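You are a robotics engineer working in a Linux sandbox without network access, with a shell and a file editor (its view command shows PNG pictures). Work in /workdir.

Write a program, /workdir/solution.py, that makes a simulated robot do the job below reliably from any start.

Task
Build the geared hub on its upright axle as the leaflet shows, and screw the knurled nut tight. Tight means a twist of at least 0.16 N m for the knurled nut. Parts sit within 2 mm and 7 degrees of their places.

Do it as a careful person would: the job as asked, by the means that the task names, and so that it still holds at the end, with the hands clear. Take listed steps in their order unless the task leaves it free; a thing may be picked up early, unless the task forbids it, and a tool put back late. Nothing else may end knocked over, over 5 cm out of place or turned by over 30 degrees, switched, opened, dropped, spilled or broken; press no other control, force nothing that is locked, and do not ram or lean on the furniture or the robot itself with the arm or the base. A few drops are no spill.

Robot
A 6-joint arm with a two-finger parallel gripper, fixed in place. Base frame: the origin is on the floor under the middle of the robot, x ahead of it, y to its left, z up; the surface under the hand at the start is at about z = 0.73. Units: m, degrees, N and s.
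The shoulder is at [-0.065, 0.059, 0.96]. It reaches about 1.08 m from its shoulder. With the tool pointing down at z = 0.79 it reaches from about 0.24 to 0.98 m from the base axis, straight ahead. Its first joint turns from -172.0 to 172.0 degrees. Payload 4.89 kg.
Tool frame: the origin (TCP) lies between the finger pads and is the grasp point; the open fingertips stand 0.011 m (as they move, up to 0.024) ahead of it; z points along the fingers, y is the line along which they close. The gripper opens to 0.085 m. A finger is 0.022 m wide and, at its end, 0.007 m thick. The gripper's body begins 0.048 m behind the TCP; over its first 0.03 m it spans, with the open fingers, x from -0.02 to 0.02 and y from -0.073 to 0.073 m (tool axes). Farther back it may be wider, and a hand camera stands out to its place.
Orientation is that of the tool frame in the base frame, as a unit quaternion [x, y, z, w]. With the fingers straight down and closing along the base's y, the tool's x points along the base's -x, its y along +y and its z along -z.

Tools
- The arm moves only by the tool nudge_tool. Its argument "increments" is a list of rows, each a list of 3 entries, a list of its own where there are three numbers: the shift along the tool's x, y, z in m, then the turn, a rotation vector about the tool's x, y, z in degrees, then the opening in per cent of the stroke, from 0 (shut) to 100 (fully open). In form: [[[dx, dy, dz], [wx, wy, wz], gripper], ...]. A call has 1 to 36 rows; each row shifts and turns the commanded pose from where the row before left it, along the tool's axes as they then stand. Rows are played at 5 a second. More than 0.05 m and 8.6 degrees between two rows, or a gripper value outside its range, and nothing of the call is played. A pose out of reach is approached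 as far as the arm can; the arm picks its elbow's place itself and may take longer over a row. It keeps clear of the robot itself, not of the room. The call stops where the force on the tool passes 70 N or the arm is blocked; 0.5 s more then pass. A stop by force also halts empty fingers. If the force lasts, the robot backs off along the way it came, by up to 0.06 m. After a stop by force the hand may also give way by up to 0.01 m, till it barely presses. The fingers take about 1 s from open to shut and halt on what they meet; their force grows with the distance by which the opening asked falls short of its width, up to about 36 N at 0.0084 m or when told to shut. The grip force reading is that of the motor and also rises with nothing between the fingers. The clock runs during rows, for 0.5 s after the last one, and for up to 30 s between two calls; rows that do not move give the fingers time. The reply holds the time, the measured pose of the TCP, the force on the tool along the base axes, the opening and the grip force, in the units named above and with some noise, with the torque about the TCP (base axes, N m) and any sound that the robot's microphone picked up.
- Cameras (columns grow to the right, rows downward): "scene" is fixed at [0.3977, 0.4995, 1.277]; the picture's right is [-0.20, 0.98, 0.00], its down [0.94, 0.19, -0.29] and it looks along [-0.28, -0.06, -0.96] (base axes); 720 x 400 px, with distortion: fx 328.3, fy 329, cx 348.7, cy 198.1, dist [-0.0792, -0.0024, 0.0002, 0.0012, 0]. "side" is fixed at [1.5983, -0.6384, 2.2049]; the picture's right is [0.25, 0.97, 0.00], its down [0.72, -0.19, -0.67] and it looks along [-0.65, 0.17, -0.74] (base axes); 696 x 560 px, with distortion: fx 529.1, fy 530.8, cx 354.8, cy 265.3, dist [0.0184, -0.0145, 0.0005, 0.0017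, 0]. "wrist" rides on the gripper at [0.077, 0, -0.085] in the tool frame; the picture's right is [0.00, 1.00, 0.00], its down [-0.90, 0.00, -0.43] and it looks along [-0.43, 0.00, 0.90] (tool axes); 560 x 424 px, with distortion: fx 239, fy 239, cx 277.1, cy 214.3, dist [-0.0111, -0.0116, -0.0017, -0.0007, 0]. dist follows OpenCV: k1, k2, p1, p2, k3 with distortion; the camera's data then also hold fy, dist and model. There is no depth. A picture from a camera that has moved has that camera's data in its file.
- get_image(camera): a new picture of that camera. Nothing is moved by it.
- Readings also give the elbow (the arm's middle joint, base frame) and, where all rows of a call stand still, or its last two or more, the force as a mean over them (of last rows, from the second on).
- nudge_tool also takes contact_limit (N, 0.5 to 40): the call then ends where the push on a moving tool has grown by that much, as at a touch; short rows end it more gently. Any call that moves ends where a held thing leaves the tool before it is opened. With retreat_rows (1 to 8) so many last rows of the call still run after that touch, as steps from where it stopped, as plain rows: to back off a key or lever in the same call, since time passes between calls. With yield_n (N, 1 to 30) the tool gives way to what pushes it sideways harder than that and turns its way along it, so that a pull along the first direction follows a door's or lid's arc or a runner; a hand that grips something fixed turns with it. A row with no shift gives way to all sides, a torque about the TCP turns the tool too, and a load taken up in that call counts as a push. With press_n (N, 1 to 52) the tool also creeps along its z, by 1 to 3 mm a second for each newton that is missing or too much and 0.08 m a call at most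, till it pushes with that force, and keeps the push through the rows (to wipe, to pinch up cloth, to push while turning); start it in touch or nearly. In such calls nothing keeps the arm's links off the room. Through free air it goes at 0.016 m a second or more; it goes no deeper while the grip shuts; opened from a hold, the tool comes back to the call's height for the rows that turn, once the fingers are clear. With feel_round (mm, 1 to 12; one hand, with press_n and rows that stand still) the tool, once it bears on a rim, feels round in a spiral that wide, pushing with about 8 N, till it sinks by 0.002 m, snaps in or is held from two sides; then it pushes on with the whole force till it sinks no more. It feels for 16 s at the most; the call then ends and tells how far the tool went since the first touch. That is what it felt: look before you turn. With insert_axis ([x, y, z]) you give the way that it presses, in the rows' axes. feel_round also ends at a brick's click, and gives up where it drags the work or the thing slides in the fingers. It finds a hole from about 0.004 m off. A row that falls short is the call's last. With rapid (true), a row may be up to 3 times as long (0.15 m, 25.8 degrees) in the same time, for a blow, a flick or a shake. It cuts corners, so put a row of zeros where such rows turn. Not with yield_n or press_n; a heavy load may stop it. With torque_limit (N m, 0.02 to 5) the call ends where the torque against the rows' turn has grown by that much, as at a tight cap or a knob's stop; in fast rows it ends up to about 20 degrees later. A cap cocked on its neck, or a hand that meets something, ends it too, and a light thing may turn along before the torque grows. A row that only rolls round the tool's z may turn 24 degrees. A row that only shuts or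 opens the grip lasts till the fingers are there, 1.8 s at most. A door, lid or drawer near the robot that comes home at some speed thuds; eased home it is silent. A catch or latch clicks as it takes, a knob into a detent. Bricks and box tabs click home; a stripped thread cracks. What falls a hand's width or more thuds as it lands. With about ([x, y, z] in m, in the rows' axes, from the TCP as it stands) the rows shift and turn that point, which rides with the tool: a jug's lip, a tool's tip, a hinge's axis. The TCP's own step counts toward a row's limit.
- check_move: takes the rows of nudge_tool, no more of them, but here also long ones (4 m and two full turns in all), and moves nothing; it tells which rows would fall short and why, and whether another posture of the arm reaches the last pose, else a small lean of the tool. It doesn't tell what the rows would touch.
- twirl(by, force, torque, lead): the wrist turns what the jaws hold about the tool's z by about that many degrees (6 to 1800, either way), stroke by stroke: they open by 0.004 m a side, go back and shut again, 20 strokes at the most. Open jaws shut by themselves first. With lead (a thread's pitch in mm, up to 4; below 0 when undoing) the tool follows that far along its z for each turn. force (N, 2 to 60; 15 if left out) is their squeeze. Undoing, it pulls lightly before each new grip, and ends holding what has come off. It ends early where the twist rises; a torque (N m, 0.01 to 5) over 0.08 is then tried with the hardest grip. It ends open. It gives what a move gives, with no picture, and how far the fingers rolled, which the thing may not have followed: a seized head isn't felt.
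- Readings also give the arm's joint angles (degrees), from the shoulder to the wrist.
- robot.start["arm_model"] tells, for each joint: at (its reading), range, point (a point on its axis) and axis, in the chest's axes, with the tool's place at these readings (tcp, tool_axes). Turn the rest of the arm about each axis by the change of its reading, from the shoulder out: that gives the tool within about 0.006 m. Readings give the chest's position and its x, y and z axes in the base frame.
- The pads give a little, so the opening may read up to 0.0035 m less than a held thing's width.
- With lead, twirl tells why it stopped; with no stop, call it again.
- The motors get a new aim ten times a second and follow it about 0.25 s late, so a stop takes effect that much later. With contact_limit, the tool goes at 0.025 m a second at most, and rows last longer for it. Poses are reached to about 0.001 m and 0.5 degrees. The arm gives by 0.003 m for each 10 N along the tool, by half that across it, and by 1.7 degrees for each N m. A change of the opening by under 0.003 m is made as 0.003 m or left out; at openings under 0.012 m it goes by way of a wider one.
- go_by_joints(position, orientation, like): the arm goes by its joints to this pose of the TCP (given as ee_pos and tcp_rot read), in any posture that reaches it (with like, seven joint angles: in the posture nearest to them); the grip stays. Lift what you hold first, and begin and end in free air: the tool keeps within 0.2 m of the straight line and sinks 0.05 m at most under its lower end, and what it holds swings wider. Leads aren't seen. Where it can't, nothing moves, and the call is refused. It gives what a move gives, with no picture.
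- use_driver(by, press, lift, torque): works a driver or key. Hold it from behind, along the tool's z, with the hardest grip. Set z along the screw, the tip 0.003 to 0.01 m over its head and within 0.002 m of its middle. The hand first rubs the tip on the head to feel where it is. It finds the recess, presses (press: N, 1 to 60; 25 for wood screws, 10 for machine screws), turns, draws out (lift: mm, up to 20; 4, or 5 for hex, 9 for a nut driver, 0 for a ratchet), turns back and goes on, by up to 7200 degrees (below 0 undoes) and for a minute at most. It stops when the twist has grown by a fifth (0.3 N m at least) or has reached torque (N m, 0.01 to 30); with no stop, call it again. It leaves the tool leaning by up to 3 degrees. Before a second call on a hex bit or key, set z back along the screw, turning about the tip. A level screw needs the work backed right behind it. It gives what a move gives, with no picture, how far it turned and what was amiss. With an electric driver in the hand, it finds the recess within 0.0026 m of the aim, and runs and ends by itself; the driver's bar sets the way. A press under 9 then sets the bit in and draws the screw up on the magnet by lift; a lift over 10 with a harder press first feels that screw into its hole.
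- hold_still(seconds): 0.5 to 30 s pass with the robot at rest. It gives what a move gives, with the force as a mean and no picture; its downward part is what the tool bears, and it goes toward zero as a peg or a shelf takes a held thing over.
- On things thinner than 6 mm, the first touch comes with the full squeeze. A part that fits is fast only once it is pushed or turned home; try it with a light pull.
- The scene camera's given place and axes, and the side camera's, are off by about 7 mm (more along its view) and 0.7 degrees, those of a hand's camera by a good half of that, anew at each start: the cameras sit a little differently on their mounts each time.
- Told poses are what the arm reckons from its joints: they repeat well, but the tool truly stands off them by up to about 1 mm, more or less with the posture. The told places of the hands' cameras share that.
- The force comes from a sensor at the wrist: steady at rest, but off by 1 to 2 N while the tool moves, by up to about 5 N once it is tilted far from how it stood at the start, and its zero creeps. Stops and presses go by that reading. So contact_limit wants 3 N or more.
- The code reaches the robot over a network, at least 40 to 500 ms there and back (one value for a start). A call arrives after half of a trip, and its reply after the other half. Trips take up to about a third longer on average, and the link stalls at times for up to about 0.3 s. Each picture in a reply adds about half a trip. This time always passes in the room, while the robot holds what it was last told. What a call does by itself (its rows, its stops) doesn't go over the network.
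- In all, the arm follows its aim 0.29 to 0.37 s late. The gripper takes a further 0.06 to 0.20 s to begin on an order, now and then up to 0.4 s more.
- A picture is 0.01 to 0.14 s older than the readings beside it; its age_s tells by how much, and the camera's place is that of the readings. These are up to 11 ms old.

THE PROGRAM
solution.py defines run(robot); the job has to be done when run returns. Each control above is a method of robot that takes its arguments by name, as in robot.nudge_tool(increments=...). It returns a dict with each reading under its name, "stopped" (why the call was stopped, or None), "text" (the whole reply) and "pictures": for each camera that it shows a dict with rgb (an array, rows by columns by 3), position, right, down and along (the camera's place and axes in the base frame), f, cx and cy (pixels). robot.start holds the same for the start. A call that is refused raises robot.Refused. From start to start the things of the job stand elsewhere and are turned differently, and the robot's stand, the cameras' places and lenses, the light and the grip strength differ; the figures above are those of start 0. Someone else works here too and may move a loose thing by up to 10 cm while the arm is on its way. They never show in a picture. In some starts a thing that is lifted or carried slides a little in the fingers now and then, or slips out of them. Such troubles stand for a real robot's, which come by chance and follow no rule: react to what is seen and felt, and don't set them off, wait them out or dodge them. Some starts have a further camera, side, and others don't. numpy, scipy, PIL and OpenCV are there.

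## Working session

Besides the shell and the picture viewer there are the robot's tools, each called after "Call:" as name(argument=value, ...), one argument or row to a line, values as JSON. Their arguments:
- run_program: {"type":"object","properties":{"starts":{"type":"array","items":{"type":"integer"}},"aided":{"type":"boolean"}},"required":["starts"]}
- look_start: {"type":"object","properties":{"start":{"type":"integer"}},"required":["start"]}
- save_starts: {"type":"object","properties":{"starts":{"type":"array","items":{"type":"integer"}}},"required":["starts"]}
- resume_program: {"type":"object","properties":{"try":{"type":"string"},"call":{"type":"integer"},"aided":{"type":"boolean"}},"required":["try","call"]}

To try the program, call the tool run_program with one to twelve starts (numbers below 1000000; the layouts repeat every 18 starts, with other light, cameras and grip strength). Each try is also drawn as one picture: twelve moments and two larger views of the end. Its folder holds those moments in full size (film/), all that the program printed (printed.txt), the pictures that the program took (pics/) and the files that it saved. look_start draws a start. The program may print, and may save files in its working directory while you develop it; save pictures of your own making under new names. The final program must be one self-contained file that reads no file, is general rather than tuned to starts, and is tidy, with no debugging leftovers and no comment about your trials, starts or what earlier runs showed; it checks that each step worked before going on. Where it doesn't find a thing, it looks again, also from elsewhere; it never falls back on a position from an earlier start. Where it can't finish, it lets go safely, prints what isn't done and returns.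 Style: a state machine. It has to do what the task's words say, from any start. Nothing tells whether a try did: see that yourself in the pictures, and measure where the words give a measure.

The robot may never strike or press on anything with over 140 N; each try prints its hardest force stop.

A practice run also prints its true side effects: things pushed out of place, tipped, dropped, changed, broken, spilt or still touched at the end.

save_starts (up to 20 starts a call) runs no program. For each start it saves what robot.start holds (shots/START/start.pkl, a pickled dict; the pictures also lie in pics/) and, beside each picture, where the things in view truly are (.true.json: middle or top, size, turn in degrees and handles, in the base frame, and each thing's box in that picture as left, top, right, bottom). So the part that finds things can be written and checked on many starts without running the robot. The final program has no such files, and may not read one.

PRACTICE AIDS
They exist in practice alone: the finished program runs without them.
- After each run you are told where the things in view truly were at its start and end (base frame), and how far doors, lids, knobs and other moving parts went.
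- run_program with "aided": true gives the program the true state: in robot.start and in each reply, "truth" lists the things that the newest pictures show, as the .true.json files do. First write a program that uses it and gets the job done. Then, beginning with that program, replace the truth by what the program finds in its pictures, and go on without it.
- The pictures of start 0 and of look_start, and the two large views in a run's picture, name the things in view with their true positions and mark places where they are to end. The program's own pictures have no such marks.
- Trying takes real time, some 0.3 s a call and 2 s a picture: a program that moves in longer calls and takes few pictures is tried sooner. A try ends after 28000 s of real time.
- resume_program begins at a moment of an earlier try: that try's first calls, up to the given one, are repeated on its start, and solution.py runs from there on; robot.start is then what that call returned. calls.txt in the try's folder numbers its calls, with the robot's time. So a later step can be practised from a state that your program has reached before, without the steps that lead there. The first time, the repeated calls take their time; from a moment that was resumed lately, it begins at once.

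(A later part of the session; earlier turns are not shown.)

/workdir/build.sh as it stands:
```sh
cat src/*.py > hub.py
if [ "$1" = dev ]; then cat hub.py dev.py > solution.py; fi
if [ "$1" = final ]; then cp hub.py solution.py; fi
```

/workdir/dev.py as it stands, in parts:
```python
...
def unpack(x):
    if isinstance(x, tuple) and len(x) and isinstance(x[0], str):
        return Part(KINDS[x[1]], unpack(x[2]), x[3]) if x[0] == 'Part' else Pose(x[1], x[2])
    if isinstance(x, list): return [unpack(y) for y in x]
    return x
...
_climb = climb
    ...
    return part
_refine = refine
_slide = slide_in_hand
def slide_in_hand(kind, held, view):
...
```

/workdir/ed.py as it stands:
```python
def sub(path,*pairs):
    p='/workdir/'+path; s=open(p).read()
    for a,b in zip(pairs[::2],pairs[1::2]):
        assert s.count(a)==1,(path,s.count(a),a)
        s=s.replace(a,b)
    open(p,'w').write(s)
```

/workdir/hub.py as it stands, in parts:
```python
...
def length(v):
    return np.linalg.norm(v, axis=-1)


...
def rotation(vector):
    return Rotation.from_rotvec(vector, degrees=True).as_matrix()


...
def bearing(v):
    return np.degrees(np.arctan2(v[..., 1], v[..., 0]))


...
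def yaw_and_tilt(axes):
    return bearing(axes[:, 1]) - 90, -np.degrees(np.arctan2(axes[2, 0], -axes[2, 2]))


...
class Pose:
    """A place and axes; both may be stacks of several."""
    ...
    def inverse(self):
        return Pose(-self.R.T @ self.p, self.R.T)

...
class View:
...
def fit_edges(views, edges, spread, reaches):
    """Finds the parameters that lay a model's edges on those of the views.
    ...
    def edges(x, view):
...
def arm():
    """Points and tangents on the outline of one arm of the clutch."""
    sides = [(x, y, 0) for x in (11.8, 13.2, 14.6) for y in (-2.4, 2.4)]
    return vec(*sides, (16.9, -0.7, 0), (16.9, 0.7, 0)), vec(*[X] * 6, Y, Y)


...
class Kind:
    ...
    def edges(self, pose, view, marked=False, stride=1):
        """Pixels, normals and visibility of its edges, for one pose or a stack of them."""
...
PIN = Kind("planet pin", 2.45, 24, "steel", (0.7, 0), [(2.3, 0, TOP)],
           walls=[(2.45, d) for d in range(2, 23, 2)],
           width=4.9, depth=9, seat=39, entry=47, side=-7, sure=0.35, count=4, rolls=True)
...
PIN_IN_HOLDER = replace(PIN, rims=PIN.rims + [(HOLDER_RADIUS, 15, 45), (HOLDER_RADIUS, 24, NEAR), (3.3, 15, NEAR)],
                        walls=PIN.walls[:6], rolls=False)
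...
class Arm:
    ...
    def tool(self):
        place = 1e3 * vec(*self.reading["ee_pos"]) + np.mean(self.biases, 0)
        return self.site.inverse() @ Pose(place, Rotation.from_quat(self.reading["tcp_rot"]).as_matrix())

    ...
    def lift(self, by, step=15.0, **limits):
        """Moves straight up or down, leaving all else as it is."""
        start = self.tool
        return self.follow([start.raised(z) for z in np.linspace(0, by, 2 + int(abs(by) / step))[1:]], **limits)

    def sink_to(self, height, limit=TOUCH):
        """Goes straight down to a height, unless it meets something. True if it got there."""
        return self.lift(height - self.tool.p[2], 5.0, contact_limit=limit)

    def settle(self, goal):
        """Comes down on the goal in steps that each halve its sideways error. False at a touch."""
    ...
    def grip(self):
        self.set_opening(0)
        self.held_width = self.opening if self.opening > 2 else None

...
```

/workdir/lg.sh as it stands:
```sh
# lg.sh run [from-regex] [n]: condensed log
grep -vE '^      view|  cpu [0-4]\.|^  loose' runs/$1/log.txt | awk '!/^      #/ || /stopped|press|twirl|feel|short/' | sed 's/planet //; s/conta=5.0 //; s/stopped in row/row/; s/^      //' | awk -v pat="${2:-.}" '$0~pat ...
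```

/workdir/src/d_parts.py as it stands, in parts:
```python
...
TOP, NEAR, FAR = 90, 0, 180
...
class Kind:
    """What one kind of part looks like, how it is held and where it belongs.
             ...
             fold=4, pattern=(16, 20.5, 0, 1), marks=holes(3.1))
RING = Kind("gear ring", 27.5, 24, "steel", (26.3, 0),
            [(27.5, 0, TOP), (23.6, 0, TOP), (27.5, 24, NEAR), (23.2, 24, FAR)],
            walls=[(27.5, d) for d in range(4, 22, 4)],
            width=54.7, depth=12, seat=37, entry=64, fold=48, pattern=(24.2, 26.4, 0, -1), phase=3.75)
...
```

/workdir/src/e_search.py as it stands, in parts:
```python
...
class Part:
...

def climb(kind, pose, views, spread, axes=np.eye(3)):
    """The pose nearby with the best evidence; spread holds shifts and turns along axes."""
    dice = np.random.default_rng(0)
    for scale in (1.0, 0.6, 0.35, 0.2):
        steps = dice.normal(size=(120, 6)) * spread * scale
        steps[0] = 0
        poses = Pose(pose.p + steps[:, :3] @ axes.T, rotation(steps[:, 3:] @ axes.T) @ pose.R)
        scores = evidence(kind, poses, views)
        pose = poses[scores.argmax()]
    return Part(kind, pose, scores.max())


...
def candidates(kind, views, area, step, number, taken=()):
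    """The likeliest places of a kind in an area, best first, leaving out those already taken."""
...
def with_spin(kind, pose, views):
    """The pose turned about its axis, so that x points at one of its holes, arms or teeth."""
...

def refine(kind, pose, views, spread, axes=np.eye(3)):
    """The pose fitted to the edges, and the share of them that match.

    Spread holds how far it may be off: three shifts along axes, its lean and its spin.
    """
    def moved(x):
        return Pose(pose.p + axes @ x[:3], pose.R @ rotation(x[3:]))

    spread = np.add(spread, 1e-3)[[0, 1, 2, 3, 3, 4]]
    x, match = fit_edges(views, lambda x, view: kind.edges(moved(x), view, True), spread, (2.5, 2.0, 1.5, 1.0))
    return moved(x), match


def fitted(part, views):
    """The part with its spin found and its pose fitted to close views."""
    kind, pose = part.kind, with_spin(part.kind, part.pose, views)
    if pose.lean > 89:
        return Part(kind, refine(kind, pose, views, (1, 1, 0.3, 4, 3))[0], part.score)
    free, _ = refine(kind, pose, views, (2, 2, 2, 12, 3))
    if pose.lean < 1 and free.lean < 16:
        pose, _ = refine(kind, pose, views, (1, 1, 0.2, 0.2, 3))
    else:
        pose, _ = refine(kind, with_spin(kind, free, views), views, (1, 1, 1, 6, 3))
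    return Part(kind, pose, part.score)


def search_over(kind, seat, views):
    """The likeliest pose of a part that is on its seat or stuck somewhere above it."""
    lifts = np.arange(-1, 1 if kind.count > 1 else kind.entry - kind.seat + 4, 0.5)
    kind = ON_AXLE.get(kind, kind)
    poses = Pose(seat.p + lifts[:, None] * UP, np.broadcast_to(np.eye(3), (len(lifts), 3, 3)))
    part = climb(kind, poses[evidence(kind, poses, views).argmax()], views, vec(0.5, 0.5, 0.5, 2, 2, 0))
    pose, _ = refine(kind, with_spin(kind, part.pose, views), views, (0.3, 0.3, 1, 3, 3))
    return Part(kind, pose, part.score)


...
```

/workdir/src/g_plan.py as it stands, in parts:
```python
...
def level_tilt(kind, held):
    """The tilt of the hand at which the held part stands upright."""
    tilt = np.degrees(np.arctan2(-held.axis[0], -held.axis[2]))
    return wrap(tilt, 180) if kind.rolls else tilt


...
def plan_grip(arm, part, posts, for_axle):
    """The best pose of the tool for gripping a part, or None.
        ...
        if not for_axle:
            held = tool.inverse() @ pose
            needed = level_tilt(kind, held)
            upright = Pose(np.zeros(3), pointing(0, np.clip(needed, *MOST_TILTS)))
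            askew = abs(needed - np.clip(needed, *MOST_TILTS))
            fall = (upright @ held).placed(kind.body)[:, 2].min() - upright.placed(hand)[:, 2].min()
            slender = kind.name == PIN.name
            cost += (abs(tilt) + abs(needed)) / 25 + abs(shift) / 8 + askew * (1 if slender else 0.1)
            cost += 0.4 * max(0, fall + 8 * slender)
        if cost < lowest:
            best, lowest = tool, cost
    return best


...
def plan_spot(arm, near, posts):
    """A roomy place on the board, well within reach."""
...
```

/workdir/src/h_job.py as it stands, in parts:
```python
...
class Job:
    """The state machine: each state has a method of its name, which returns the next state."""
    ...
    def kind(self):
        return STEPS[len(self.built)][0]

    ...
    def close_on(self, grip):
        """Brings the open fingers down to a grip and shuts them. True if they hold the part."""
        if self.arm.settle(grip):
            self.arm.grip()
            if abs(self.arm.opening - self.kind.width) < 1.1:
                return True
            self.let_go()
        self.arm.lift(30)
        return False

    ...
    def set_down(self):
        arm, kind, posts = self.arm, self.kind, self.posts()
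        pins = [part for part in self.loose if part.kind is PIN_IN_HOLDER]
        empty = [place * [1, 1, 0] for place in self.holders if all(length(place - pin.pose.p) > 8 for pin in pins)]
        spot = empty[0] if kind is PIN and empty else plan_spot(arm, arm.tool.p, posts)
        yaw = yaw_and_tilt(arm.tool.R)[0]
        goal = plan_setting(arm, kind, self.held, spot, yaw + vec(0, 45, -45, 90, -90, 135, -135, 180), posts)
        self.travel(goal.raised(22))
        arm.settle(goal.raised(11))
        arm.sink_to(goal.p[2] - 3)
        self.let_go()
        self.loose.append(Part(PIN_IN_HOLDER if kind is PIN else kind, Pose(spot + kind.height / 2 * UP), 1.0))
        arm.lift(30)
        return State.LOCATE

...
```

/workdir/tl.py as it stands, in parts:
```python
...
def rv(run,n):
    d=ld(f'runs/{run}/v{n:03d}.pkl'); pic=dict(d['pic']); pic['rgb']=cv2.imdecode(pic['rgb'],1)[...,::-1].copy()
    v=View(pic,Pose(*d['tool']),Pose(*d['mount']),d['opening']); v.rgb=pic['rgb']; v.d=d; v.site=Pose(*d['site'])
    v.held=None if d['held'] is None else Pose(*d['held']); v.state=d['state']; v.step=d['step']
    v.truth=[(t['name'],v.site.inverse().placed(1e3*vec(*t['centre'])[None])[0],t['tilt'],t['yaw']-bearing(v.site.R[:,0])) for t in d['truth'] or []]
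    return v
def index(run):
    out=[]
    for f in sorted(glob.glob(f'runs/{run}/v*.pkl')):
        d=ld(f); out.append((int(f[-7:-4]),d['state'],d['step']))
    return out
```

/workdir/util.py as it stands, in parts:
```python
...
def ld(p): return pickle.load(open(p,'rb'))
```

```bash
cd /workdir && export OMP_NUM_THREADS=1 OPENBLAS_NUM_THREADS=1 && cat > e1.py <<'E'
from ed import sub
sub('src/d_parts.py','''RING = Kind("gear ring", 27.5, 24, "steel", (26.3, 0),
            [(27.5, 0, TOP), (23.6, 0, TOP), (27.5, 24, NEAR), (23.2, 24, FAR)],
''','''RING = Kind("gear ring", 27.5, 24, "steel", (26.3, 0), [(27.5, 0, TOP), (27.5, 24, NEAR)],
''')
E
python e1.py; sh build.sh; awk '/^GRASP step 5 planet pin call 430/{f=1} f' runs/029_start9/log.txt | grep -v cpu | head -72 | grep -vE "r1 \[" | sed 's/conta=5.0 //; s/^      //; s/Mz [-0-9.]* //' | cut -c1-150
```

```text
GRASP step 5 planet pin call 430
#431 t649 r28 [122.58, -42.32, 56.89] [-77.1, 19.9] w85.1 F [1.3, 0.1, 0.0] 
#432 t652 r2 [122.51, -42.25, 56.89] [-77.0, 19.9] w16.8 F [0.8, 0.1, 0.1] 
view 81
  climb [-0.8, -0.3, 0.29] score 0.48 TRUE [124.8, -52.2, 1.8] tilt 90 yaw 197
#435 t655 r5 [122.37, -42.54, 36.69] [-77.0, 20.0] w16.8 F [1.1, 0.3, 0.6] 
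#436 t656 r2 [122.37, -42.54, 33.19] [-77.0, 20.0] w16.8 F [1.4, 0.4, 0.2] 
#437 t657 r2 [122.37, -42.26, 30.59] [-77.0, 20.0] w16.8 F [0.6, 0.4, 0.6] 
#438 t658 r2 [122.51, -42.4, 27.99] [-77.0, 19.9] w16.8 F [0.5, 0.2, 0.0] 
#439 t660 r2 [122.79, -41.83, 29.69] [-77.1, 20.0] w0.0 F [0.4, 1.1, 3.3] 
#440 t662 r2 [123.22, -42.68, 27.79] [-77.1, 20.0] w12.0 F [1.2, 0.4, 0.3] 
#441 t663 r3 [123.15, -42.61, 57.39] [-77.1, 20.0] w12.0 F [1.3, 0.4, -0.5] 
LOCATE step 5 planet pin call 441
#443 t666 r2 [123.15, -42.61, 57.29] [-77.1, 20.0] w85.1 F [0.9, 0.4, -0.5] 
#444 t670 r18 [123.98, -51.38, 70.09] [49.9, 0.3] w85.1 F [0.4, -0.8, -0.2] 
view 82
#447 t675 r12 [125.11, -52.23, 69.99] [-229.9, -0.0] w85.1 F [0.8, -0.0, -0.2] 
view 83
  located planet pin [125.83, -51.45, 2.57] lean 86.3 spin 12.3 score 0.54 TRUE [125.5, -51.5, 1.8] tilt 90 yaw 198
GRASP step 5 planet pin call 449
#450 t683 r27 [123.58, -41.06, 57.09] [-76.3, 25.2] w85.1 F [1.3, 0.1, -0.7] 
#451 t685 r2 [123.51, -41.13, 57.09] [-76.3, 25.2] w17.3 F [1.3, 0.1, -0.7] 
view 84
  climb [-3.43, -1.09, 1.61] score 0.51 TRUE [125.5, -51.5, 1.8] tilt 90 yaw 198
#454 t688 r5 [123.51, -41.13, 36.29] [-76.4, 25.0] w17.3 F [1.4, 0.1, -0.2] 
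#455 t689 r2 [123.3, -41.06, 34.19] [-76.4, 25.0] w17.3 F [1.6, 0.6, 0.1] 
#456 t691 r2 [123.15, -41.34, 30.39] [-76.4, 25.0] w17.3 F [0.9, 0.2, 0.8] 
#457 t692 r2 [123.44, -40.92, 27.99] [-76.4, 25.0] w17.3 F [1.1, 0.5, 0.5] 
#458 t694 r2 [123.16, -40.35, 30.49] [-76.4, 25.0] w0.0 F [1.3, 0.3, 1.6] stopped in row 2: the held thing left the tool; the commanded pose is now th
#459 t695 r5 [124.57, -40.07, 30.09] [-76.2, 24.9] w0.0 F [2.2, 1.1, 6.1] 
#460 t697 r2 [124.64, -40.0, 30.29] [-76.3, 25.0] w12.0 F [1.1, 0.4, 0.2] 
#461 t698 r3 [123.79, -40.71, 57.59] [-76.2, 24.9] w12.0 F [1.0, 0.1, -1.3] 
LOCATE step 5 planet pin call 461
#463 t702 r2 [123.79, -40.71, 57.29] [-76.2, 24.9] w85.1 F [1.4, -0.0, -1.4] 
#464 t706 r18 [125.68, -50.82, 70.59] [49.9, -0.2] w85.1 F [0.1, -0.4, -0.7] 
view 85
#467 t711 r12 [125.96, -51.25, 69.09] [-229.7, -0.4] w85.1 F [0.1, -0.6, 0.3] 
view 86
  located planet pin [133.55, -48.99, 2.56] lean 82.6 spin 14.5 score 0.51 TRUE [132.6, -50.1, 1.8] tilt 90 yaw 15
GRASP step 5 planet pin call 469
#470 t715 r9 [129.05, -28.56, 55.49] [-257.4, -49.9] w85.1 F [1.6, 1.1, 0.6] 
#471 t717 r2 [129.19, -28.7, 54.89] [-257.4, -49.9] w16.3 F [1.3, 0.7, 0.3] 
view 87
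  climb [-0.58, 0.95, -0.69] score 0.60 TRUE [132.6, -50.1, 1.8] tilt 90 yaw 15
#474 t720 r5 [128.69, -29.19, 34.29] [-257.4, -49.9] w16.3 F [2.3, 1.3, 0.7] 
#475 t722 r2 [128.55, -29.05, 30.59] [-257.4, -49.9] w16.3 F [1.4, 2.0, -0.2] 
#476 t723 r2 [128.69, -28.91, 27.89] [-257.4, -49.9] w16.3 F [1.4, 1.8, 0.0] 
#477 t724 r2 [128.62, -29.12, 25.29] [-257.4, -49.9] w16.3 F [1.3, 1.8, 0.3] 
#478 t726 r2 [128.55, -29.05, 25.39] [-256.9, -49.9] w4.4 F [2.0, 1.7, 1.2] 
#479 t727 r3 [128.69, -29.05, 49.89] [-256.9, -49.9] w4.4 F [1.2, 1.6, 0.2] 
  held [-4.25, 0.0, 30.42] level tilt 32.7
SET_DOWN step 5 planet pin call 479
#480 t731 r15 [179.19, -144.9, 58.09] [-256.9, 32.8] w4.4 F [1.1, -1.3, 0.1] 
#481 t732 r1 [179.76, -144.05, 54.89] [-256.8, 32.7] w4.4 F [0.4, -1.7, -0.6] 
#482 t733 r2 [179.47, -144.61, 52.49] [-256.8, 32.7] w4.4 F [1.6, -0.7, -0.3] 
#483 t734 r2 [179.19, -144.61, 49.29] [-256.8, 32.7] w4.4 F [1.0, -1.4, -0.6] 
#484 t736 r2 [179.05, -144.61, 46.19] [-256.8, 32.7] w4.4 F [0.4, -1.7, -0.3] 
#485 t737 r3 [179.05, -144.47, 32.69] [-256.8, 32.7] w0.0 F [0.5, -0.8, -0.5] stopped in row 3: the held thing left the tool; the commanded pose is no
AFTER_DROP step 5 planet pin call 485
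#487 t740 r2 [179.12, -144.83, 38.39] [-256.8, 32.7] w85.1 F [1.1, -1.1, -0.3] 
  dropped at [179.05, -144.47, 32.69]
SEARCH_NEARBY step 5 planet pin call 487
```

```bash
cd /workdir && export OMP_NUM_THREADS=1 OPENBLAS_NUM_THREADS=1 && cat > e1.py <<'E'
from ed import sub
sub('src/e_search.py',
'''def refine(kind, pose, views, spread, axes=np.eye(3)):
    """The pose fitted to the edges, and the share of them that match.

    Spread holds how far it may be off: three shifts along axes, its lean and its spin.
    """
    def moved(x):
        return Pose(pose.p + axes @ x[:3], pose.R @ rotation(x[3:]))

    spread = np.add(spread, 1e-3)[[0, 1, 2, 3, 3, 4]]
    x, match = fit_edges(views, lambda x, view: kind.edges(moved(x), view, True), spread, (2.5, 2.0, 1.5, 1.0))
    return moved(x), match
''','''def refine(kind, pose, views, spread):
    """The pose fitted to the edges. Spread holds how far it may be off: sideways, up, in lean, in yaw."""
    def moved(x):
        return Pose(pose.p + x[:3], rotation(x[3:]) @ pose.R)

    spread = np.add(spread, 1e-3)[[0, 0, 1, 2, 2, 3]]
    x, _ = fit_edges(views, lambda x, view: kind.edges(moved(x), view, True), spread, (2.5, 2.0, 1.5, 1.0))
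    return moved(x)
''',
'''        return Part(kind, refine(kind, pose, views, (1, 1, 0.3, 4, 3))[0], part.score)
    free, _ = refine(kind, pose, views, (2, 2, 2, 12, 3))
    if pose.lean < 1 and free.lean < 16:
        pose, _ = refine(kind, pose, views, (1, 1, 0.2, 0.2, 3))
    else:
        pose, _ = refine(kind, with_spin(kind, free, views), views, (1, 1, 1, 6, 3))
''','''        return Part(kind, refine(kind, pose, views, (1, 0.2, 0, 4)), part.score)
    free = refine(kind, pose, views, (2, 2, 12, 3))
    if pose.lean < 1 and free.lean < 16:
        pose = refine(kind, pose, views, (1, 0.2, 0.2, 3))
    else:
        pose = refine(kind, with_spin(kind, free, views), views, (1, 1, 6, 4))
''',
'''    pose, _ = refine(kind, with_spin(kind, part.pose, views), views, (0.3, 0.3, 1, 3, 3))
    return Part(kind, pose, part.score)
''','''    return Part(kind, refine(kind, with_spin(kind, part.pose, views), views, (0.3, 1, 3, 3)), part.score)
''',
'''def climb(kind, pose, views, spread, axes=np.eye(3)):
    """The pose nearby with the best evidence; spread holds shifts and turns along axes."""''',
'''def climb(kind, pose, views, spread):
    """The pose nearby with the best evidence; spread holds three shifts and three turns."""''',
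'Pose(pose.p + steps[:, :3] @ axes.T, rotation(steps[:, 3:] @ axes.T) @ pose.R)','Pose(pose.p + steps[:, :3], rotation(steps[:, 3:]) @ pose.R)')
sub('dev.py','''def climb(kind, pose, views, spread, axes=np.eye(3)):
    part = _climb(kind, pose, views, spread, axes)''','''def climb(kind, pose, views, spread):
    part = _climb(kind, pose, views, spread)''','_refine = refine\n','')
sub('src/h_job.py','''        pins = [part for part in self.loose if part.kind is PIN_IN_HOLDER]
        empty = [place * [1, 1, 0] for place in self.holders if all(length(place - pin.pose.p) > 8 for pin in pins)]
        spot = empty[0] if kind is PIN and empty else plan_spot(arm, arm.tool.p, posts)
        yaw = yaw_and_tilt(arm.tool.R)[0]
''','''        spot, yaw = plan_spot(arm, arm.tool.p, posts), yaw_and_tilt(arm.tool.R)[0]
''','arm.sink_to(goal.p[2] - 3)','arm.sink_to(goal.p[2] - (0.3 if kind is PIN else 3))',
'Part(PIN_IN_HOLDER if kind is PIN else kind, Pose(spot','Part(kind, Pose(spot',
'''        if self.arm.settle(grip):
            self.arm.grip()
''','''        if self.arm.settle(grip):
            if self.kind is PIN and self.part.pose.lean > 75:
                self.arm.sink_to(grip.p[2] - 4, 3.5)
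                self.arm.lift(0.5)
            self.arm.grip()
''')
sub('src/g_plan.py','cost += 0.4 * max(0, fall + 8 * slender)','cost += 0.4 * max(0, fall + 3 * slender)')
E
python e1.py; sh build.sh; cat > t_job.py <<'E'
from tl import *
exec(open('dev.py').read().split('KINDS = ')[1].split('def flat')[0].join(['KINDS = ','']))
class R: Refused=KeyError
def job_at(run,call,state):
    r=R(); r.start=ld('shots/%d/start.pkl'%(int(run.split('start')[1])%18)); job=Job(r); d=ld(f'runs/{run}/s{call:04d}_{state}.pkl')
    for k,v in d.pop('arm').items(): setattr(job.arm,k,unpack(v))
    for k,v in d.items(): setattr(job,k,unpack(v))
    job.part=None if job.part is None else job.loose[job.part]
    return job
E
cat > t_n.py <<'E'
from t_job import *
run='029_start9'
for call,n in ((430,79),(469,85),(565,None)):
    job=job_at(run,call,'GRASP')
    n=[k for k,s,_ in index(run) if s=='LOCATE' and ld(f'runs/{run}/v{k:03d}.pkl')['call']==call][0]-1
    V=[rv(run,n),rv(run,n+1)]; p=job.part.pose.p
    c=candidates(PIN,V,(p-14,p+14),1.0,2)[0]; f=fitted(c,V); print(f.pose.p,f.pose.lean,bearing(f.pose.axis),c.score,[t for t in V[0].truth if t[2]==90 and 'pin' in t[0]])
    posts=job.posts(without=job.part); print([np.round(q,1) for q in posts if length(p[:2]-q[:2])<80])
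    g=plan_grip(job.arm,f,posts,False)
    if g: held=g.inverse()@f.pose; print('grip',g.p,yaw_and_tilt(g.R),held.p,level_tilt(PIN,held))
    else: print(None)
E
python t_n.py
```

```text
[124.59 -51.97   2.5 ] 89.99999994792188 -76.45910588758994 0.5267739168290471 [('planet pin', array([124.83, -52.21,   1.77]), 90, np.float64(196.89894976954758))]
[array([176.9, -92. ,  12.8,  10. ]), array([ 124.8, -124.9,    7.6,    9. ])]
grip [126.14 -58.4   27.18] (np.float64(-256.45910588758994), np.float64(15.000000000000014)) [-0.    0.   25.55] -75.00000005207811
[132.36 -49.78   2.41] 89.99999988982078 -73.8020213621971 0.50560882512992 [('planet pin', array([132.61, -50.1 ,   1.77]), 90, np.float64(14.898949769547578))]
[array([176.9, -92. ,  12.8,  10. ]), array([ 124.8, -124.9,    7.6,    9. ])]
grip [134.2  -56.13  27.18] (np.float64(-253.8020213621971), np.float64(15.000000000000014)) [ 0.02  0.   25.64] -74.99999988982077
[ 154.54 -113.9     2.45] 89.9999994585689 -90.57957833188199 0.6390692533089173 [('planet pin', array([ 155.13, -113.78,    1.77]), 90, np.float64(171.89894976954758))]
[array([176.8, -92. ,  12.8,  10. ]), array([ 174.7, -125.1,    7.6,    9. ]), array([ 224.5, -125.1,    7.6,    9. ]), array([ 124.8, -124.9,    7.6,    9. ])]
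None
```

```bash
cd /workdir && ls && wc -l src/*.py && cat build.sh && cat src/a_geometry.py src/b_view.py
```

```text
build.sh
cal.pkl
cal0.py
cal7.npy
data
det.pkl
dev.py
e1.py
ed.py
hub.py
leaf.png
leafA.png
leafB.png
lg.sh
lib0.py
lib1.py
log.txt
m0.png
m1.png
m2.png
mkres.py
p.out
pA.png
pB.png
pC.png
pics
ref.pkl
runs
shots
show1.py
solution.py
src
start0
t.png
t_c.py
t_cal.py
t_col.py
t_dbg.py
t_det.py
t_det2.py
t_g.py
t_g3.py
t_gear.py
t_gear2.py
t_h.py
t_hough.py
t_job.py
t_ly.py
t_n.py
t_p.py
t_prof.py
t_prof2.py
t_r.py
t_ref.py
t_s.py
t_sl.py
t_sur.py
t_trk.py
t_ver.py
tl.py
util.py
vis0.py
w0.png
w1.png
xA.py
x_pos.py
  132 src/a_geometry.py
  132 src/b_view.py
   89 src/c_fixture.py
  140 src/d_parts.py
  280 src/e_search.py
  169 src/f_arm.py
  141 src/g_plan.py
  411 src/h_job.py
 1494 total
cat src/*.py > hub.py
if [ "$1" = dev ]; then cat hub.py dev.py > solution.py; fi
if [ "$1" = final ]; then cp hub.py solution.py; fi
"""Builds the geared hub on its axle, in the order of the leaflet, and tightens the nut.

Lengths are in mm and angles in degrees. Once the fixture is found, all poses are in its
frame: the origin lies on the parts board under the axle, and y points towards the leaflet.
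Everything is located with the wrist camera, by fitting edge models to its pictures.
"""
import copy
import itertools
from collections import Counter
from dataclasses import dataclass, field, replace
from enum import Enum, auto

import cv2
import numpy as np
from scipy.spatial.transform import Rotation

# ---------------------------------------------------------------------------- geometry

X, Y, UP = np.eye(3)


def vec(*values):
    return np.array(values, float)


def length(v):
    return np.linalg.norm(v, axis=-1)


def unit(v):
    return v / (length(v)[..., None] + 1e-12)


def rotation(vector):
    return Rotation.from_rotvec(vector, degrees=True).as_matrix()


def heading(angle):
    a = np.radians(angle)
    return np.stack([np.cos(a), np.sin(a), 0 * a], -1)


def bearing(v):
    return np.degrees(np.arctan2(v[..., 1], v[..., 0]))


def wrap(angle, period=360.0):
    return (angle + period / 2) % period - period / 2


def pointing(yaw, tilt=0.0):
    """Tool axes with the fingers down and the camera facing yaw; a tilt below 0 raises it."""
    return rotation(np.multiply.outer(yaw, UP)) @ rotation(np.multiply.outer(180 - tilt, Y))


def yaw_and_tilt(axes):
    return bearing(axes[:, 1]) - 90, -np.degrees(np.arctan2(axes[2, 0], -axes[2, 2]))


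@dataclass
class Pose:
    """A place and axes; both may be stacks of several."""
    p: np.ndarray
    R: np.ndarray = field(default_factory=lambda: np.eye(3))

    def __matmul__(self, other):
        return Pose(self.p + (self.R @ other.p[..., None])[..., 0], self.R @ other.R)

    def __getitem__(self, index):
        return Pose(self.p[index], self.R[index])

    def inverse(self):
        return Pose(-self.R.T @ self.p, self.R.T)

    def turned(self, vectors):
        return vectors @ np.swapaxes(self.R, -1, -2)

    def placed(self, points):
        return self.p[..., None, :] + self.turned(points)

    def raised(self, by):
        return Pose(self.p + by * UP, self.R)

    @property
    def axis(self):
        return self.R[..., 2]

    @property
    def lean(self):
        return np.degrees(np.arccos(np.clip(abs(self.R[..., 2, 2]), 0, 1)))


# ---------------------------------------------------------------------------- the hand

FULL_OPENING, PAD_HALF, PALM = 85.0, 11.0, 48.8
CAMERA = Pose(vec(76.85, 0, -84.75), rotation(-25.5 * Y) @ rotation(90 * UP))
LOOK_DOWN = -25.0


def fingertip(opening):
    """How far the fingertips stand ahead of the TCP."""
    return np.interp(opening, [15, 26, 39, 51, 68, 85], [24.1, 23.7, 22.6, 20.6, 16.9, 10.7])


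def hand_solids(opening):
    """The gripper as tapered blocks: two rectangles (x0, x1, y0, y1, z) each, in tool axes."""
    y, z = opening / 2, fingertip(opening)
    finger = [((-11, 11, y, y + 7.5, z), (-11, 11, y, y + 8.5, z - 17)),
              ((-11, 11, y, y + 8.5, z - 17), (-13.5, 13.5, y, y + 17, z - 37)),
              ((-19.5, 19.5, y + 1, y + 17, z - 38), (-19.5, 19.5, 7, 22, -78)),
              ((-13.5, 13.5, y + 8, y + 27, z - 43), (-13.5, 13.5, y + 8, y + 33, z - 54)),
              ((-9, 9, y + 15, y + 33, z - 50), (-9, 9, 40, 67, -62 - 0.3 * opening))]
    other = [tuple((x0, x1, -y1, -y0, h) for x0, x1, y0, y1, h in block) for block in finger]
    return finger + other + [((-20, 20, -22, 22, -PALM), (-20, 20, -22, 22, -64)),
                             ((-30, 30, -38, 38, -64), (-38, 38, -45, 45, -100))]


def hand_points(opening):
    """Points all over the fingers, the gripper's body, the camera and the wrist."""
    behind = [((38, 100, -24, 24, -78), (38, 100, -24, 24, -120)),
              ((-42, 42, -45, 45, -100), (-50, 50, -50, 50, -220))]
    points = []
    for first, last in hand_solids(opening) + behind:
        step = 5 if first[4] > -20 else 11
        for x0, x1, y0, y1, z in np.linspace(first, last, 2 + int((first[4] - last[4]) / (2 * step))):
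            xs = np.linspace(x0, x1, 2 + int((x1 - x0) / step))
            ys = np.linspace(y0, y1, 2 + int((y1 - y0) / step))
            points += [(x, y, z) for x in xs for y in ys
                       if z == first[4] or x in (x0, x1) or y in (y0, y1)]
    return np.array(points)


# ---------------------------------------------------------------------------- pictures

# brightness, warmth (red against blue) and blush (red and blue against green)
OPPONENTS = np.array([[1 / 3, 1, 0.5], [1 / 3, 0, -1], [1 / 3, -1, 0.5]], "f4")


class View:
    """A wrist picture, with its edges and the pose from which it was taken."""

    def __init__(self, picture, tool, mount, opening):
        self.tool, self.mount = tool, mount
        self.focal = float(picture["f"]), float(picture.get("fy", picture["f"]))
        self.middle = float(picture["cx"]), float(picture["cy"])
        self.lens = [float(k) for k in picture.get("dist", np.zeros(5))]
        rgb = cv2.GaussianBlur(np.asarray(picture["rgb"], "f4"), (0, 0), 0.5) + 12
        self.image, self.colour = rgb @ OPPONENTS, np.log(rgb) @ OPPONENTS
        dx, dy = (cv2.Scharr(self.colour, cv2.CV_32F, i, 1 - i, scale=1 / 32) for i in (1, 0))
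        xx, yy, xy = (dx * dx).sum(2), (dy * dy).sum(2), (dx * dy).sum(2)
        self.tensor = cv2.merge([xx - yy, 2 * xy, xx + yy])
        self.free, self.matches = np.ones(rgb.shape[:2], np.uint8), {}
        self.hide(tool.placed(vec(*[(x, y, z) for x0, x1, y0, y1, z in block for x in (x0, x1) for y in (y0, y1)]))
                  for block in hand_solids(opening))

    @property
    def camera(self):
        return self.tool @ self.mount

    def hide(self, solids):
        """Takes what lies behind these solids, each given by its corners, out of the picture."""
        self.free = self.free.copy()
        for corners in solids:
            if ((corners - self.camera.p) @ self.camera.axis).max() > 0:
                pixels = np.clip(self.project(corners), -2000, 2000)
                cv2.fillConvexPoly(self.free, cv2.convexHull(pixels.round().astype(np.int32)), 0)
        self.free = cv2.erode(self.free, np.ones((5, 5), np.uint8), borderValue=0)

    def project(self, points):
        return self._bend(*self._rays(points))

    def _rays(self, points):
        local = ((points - self.camera.p).reshape(-1, 3) @ self.camera.R).T.astype("f4")
        return (local[:2] / np.maximum(local[2], 1)).reshape(2, *points.shape[:-1])

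    def _bend(self, x, y):
        k1, k2, p1, p2, k3 = self.lens
        r2 = np.minimum(x * x + y * y, 2.5)
        k = 1 + r2 * (k1 + r2 * (k2 + r2 * k3)) + 2 * p1 * y + 2 * p2 * x
        (fx, fy), (cx, cy) = self.focal, self.middle
        return np.stack([(x * k + p2 * r2) * fx + cx, (y * k + p1 * r2) * fy + cy], -1)

    def on_level(self, pixels, height):
        """Where the rays through these pixels meet a level plane."""
        matrix = np.eye(3)
        matrix[[0, 1], [0, 1]], matrix[:2, 2] = self.focal, self.middle
        flat = cv2.undistortPoints(np.reshape(pixels, (-1, 1, 2)).astype(float), matrix, vec(*self.lens))
        rays = self.camera.turned(np.c_[flat[:, 0], np.ones(len(flat))])
        return self.camera.p + rays * (height - self.camera.p[2]) / np.minimum(rays[:, 2:], -0.05)

    def edge(self, points, tangents):
        """Pixels of edge points, and the edge's normals in the picture."""
        x, y = self._rays(points)
        a, b, c = (tangents.reshape(-1, 3) @ self.camera.R).T.astype("f4").reshape(3, *x.shape)
        u, v = b - y * c, x * c - a
        size = np.sqrt(u * u + v * v) + 1e-9
        return self._bend(x, y), np.stack([u / size, v / size], -1)

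    @staticmethod
    def sample(image, pixels, how=cv2.INTER_LINEAR):
        count, width = pixels.size // 2, 1024
        grid = np.zeros((count // width + 1, width, 2), "f4")
        grid.reshape(-1, 2)[:count] = np.clip(pixels.reshape(-1, 2), -9, 9999)
        values = cv2.remap(image, grid, None, how).reshape(-1, *image.shape[2:])
        return values[:count].reshape(pixels.shape[:-1] + image.shape[2:])

    def shows(self, pixels):
        return self.sample(self.free, pixels, cv2.INTER_NEAREST) > 0

    def agreement(self, pixels, normals):
        """From -1 to 1: how well the picture's edges at these pixels have these normals."""
        a, b, energy = np.moveaxis(self.sample(self.tensor, pixels), -1, 0)
        u, v = normals[..., 0], normals[..., 1]
        return (a * (u * u - v * v) + b * 2 * u * v) / (energy + 0.025 ** 2)

    def nearest_edges(self, pixels, normals, reach):
        """The strongest edge within reach along each normal: where it lies, and its weight."""
        steps = np.arange(-reach - 1.5, reach + 1.6, 0.5)
        line = pixels[:, None] + steps[:, None] * normals[:, None]
        side = 0.7 * normals[:, None, ::-1] * [1, -1]
        profile = sum(self.sample(self.image, line + k * side, cv2.INTER_CUBIC) for k in (-1, 0, 1))
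        slope = length(profile[:, 2:] - profile[:, :-2]) / (profile[..., :1].mean(1) + 1)
        steps = steps[2:-2]
        peaks = (slope[:, 1:-1] >= slope[:, :-2]) & (slope[:, 1:-1] > slope[:, 2:])
        merit = peaks * slope[:, 1:-1] * np.exp(-0.5 * (steps / reach) ** 2)
        best, rows = merit.argmax(1), np.arange(len(pixels))
        a, b, c = (slope[rows, best + k] for k in range(3))
        offset = steps[best] + 0.25 * (a - c) / np.minimum(a - 2 * b + c, -1e-6)
        found = pixels + np.clip(offset, -reach, reach)[:, None] * normals
        return found, (merit.max(1) > 0) * self.shows(found) * b * b / (b * b + 0.04 ** 2)


def fit_edges(views, edges, spread, reaches):
    """Finds the parameters that lay a model's edges on those of the views.

    edges(parameters, view) gives pixels, normals and visibility. The parameters start at
    zero and are expected within spread. Returns them with the share of edges that match.
    """
    values = np.zeros(len(spread))
    for reach in reaches:
        targets, shown = [], 0
        for view in views:
            pixels, normals, visible = edges(values, view)
            visible = visible & view.shows(pixels)
            found, weight = view.nearest_edges(pixels, normals, reach)
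            targets.append((found, normals, weight * visible))
            shown += visible.sum()
        weights = np.concatenate([weight for _, _, weight in targets])

        def gaps(x):
            return np.concatenate([((edges(x, view)[0] - found) * normals).sum(1)
                                   for view, (found, normals, _) in zip(views, targets)])

        gap = gaps(values)
        slopes = np.stack([gaps(values + 0.1 * step) - gap for step in np.diag(spread)], 1) / 0.1
        change = np.zeros(len(spread))
        for _ in range(5):
            trust = weights / (1 + ((gap + slopes @ change) / (0.15 + reach / 5)) ** 2)
            normal = slopes.T @ (trust[:, None] * slopes) + 0.3 * np.eye(len(spread))
            change = -np.linalg.solve(normal, slopes.T @ (trust * gap) + 0.3 * values / spread)
        values = values + change * spread
    return values, (weights * (abs(gap + slopes @ change) < 0.6)).sum() / max(shown, 1)
```

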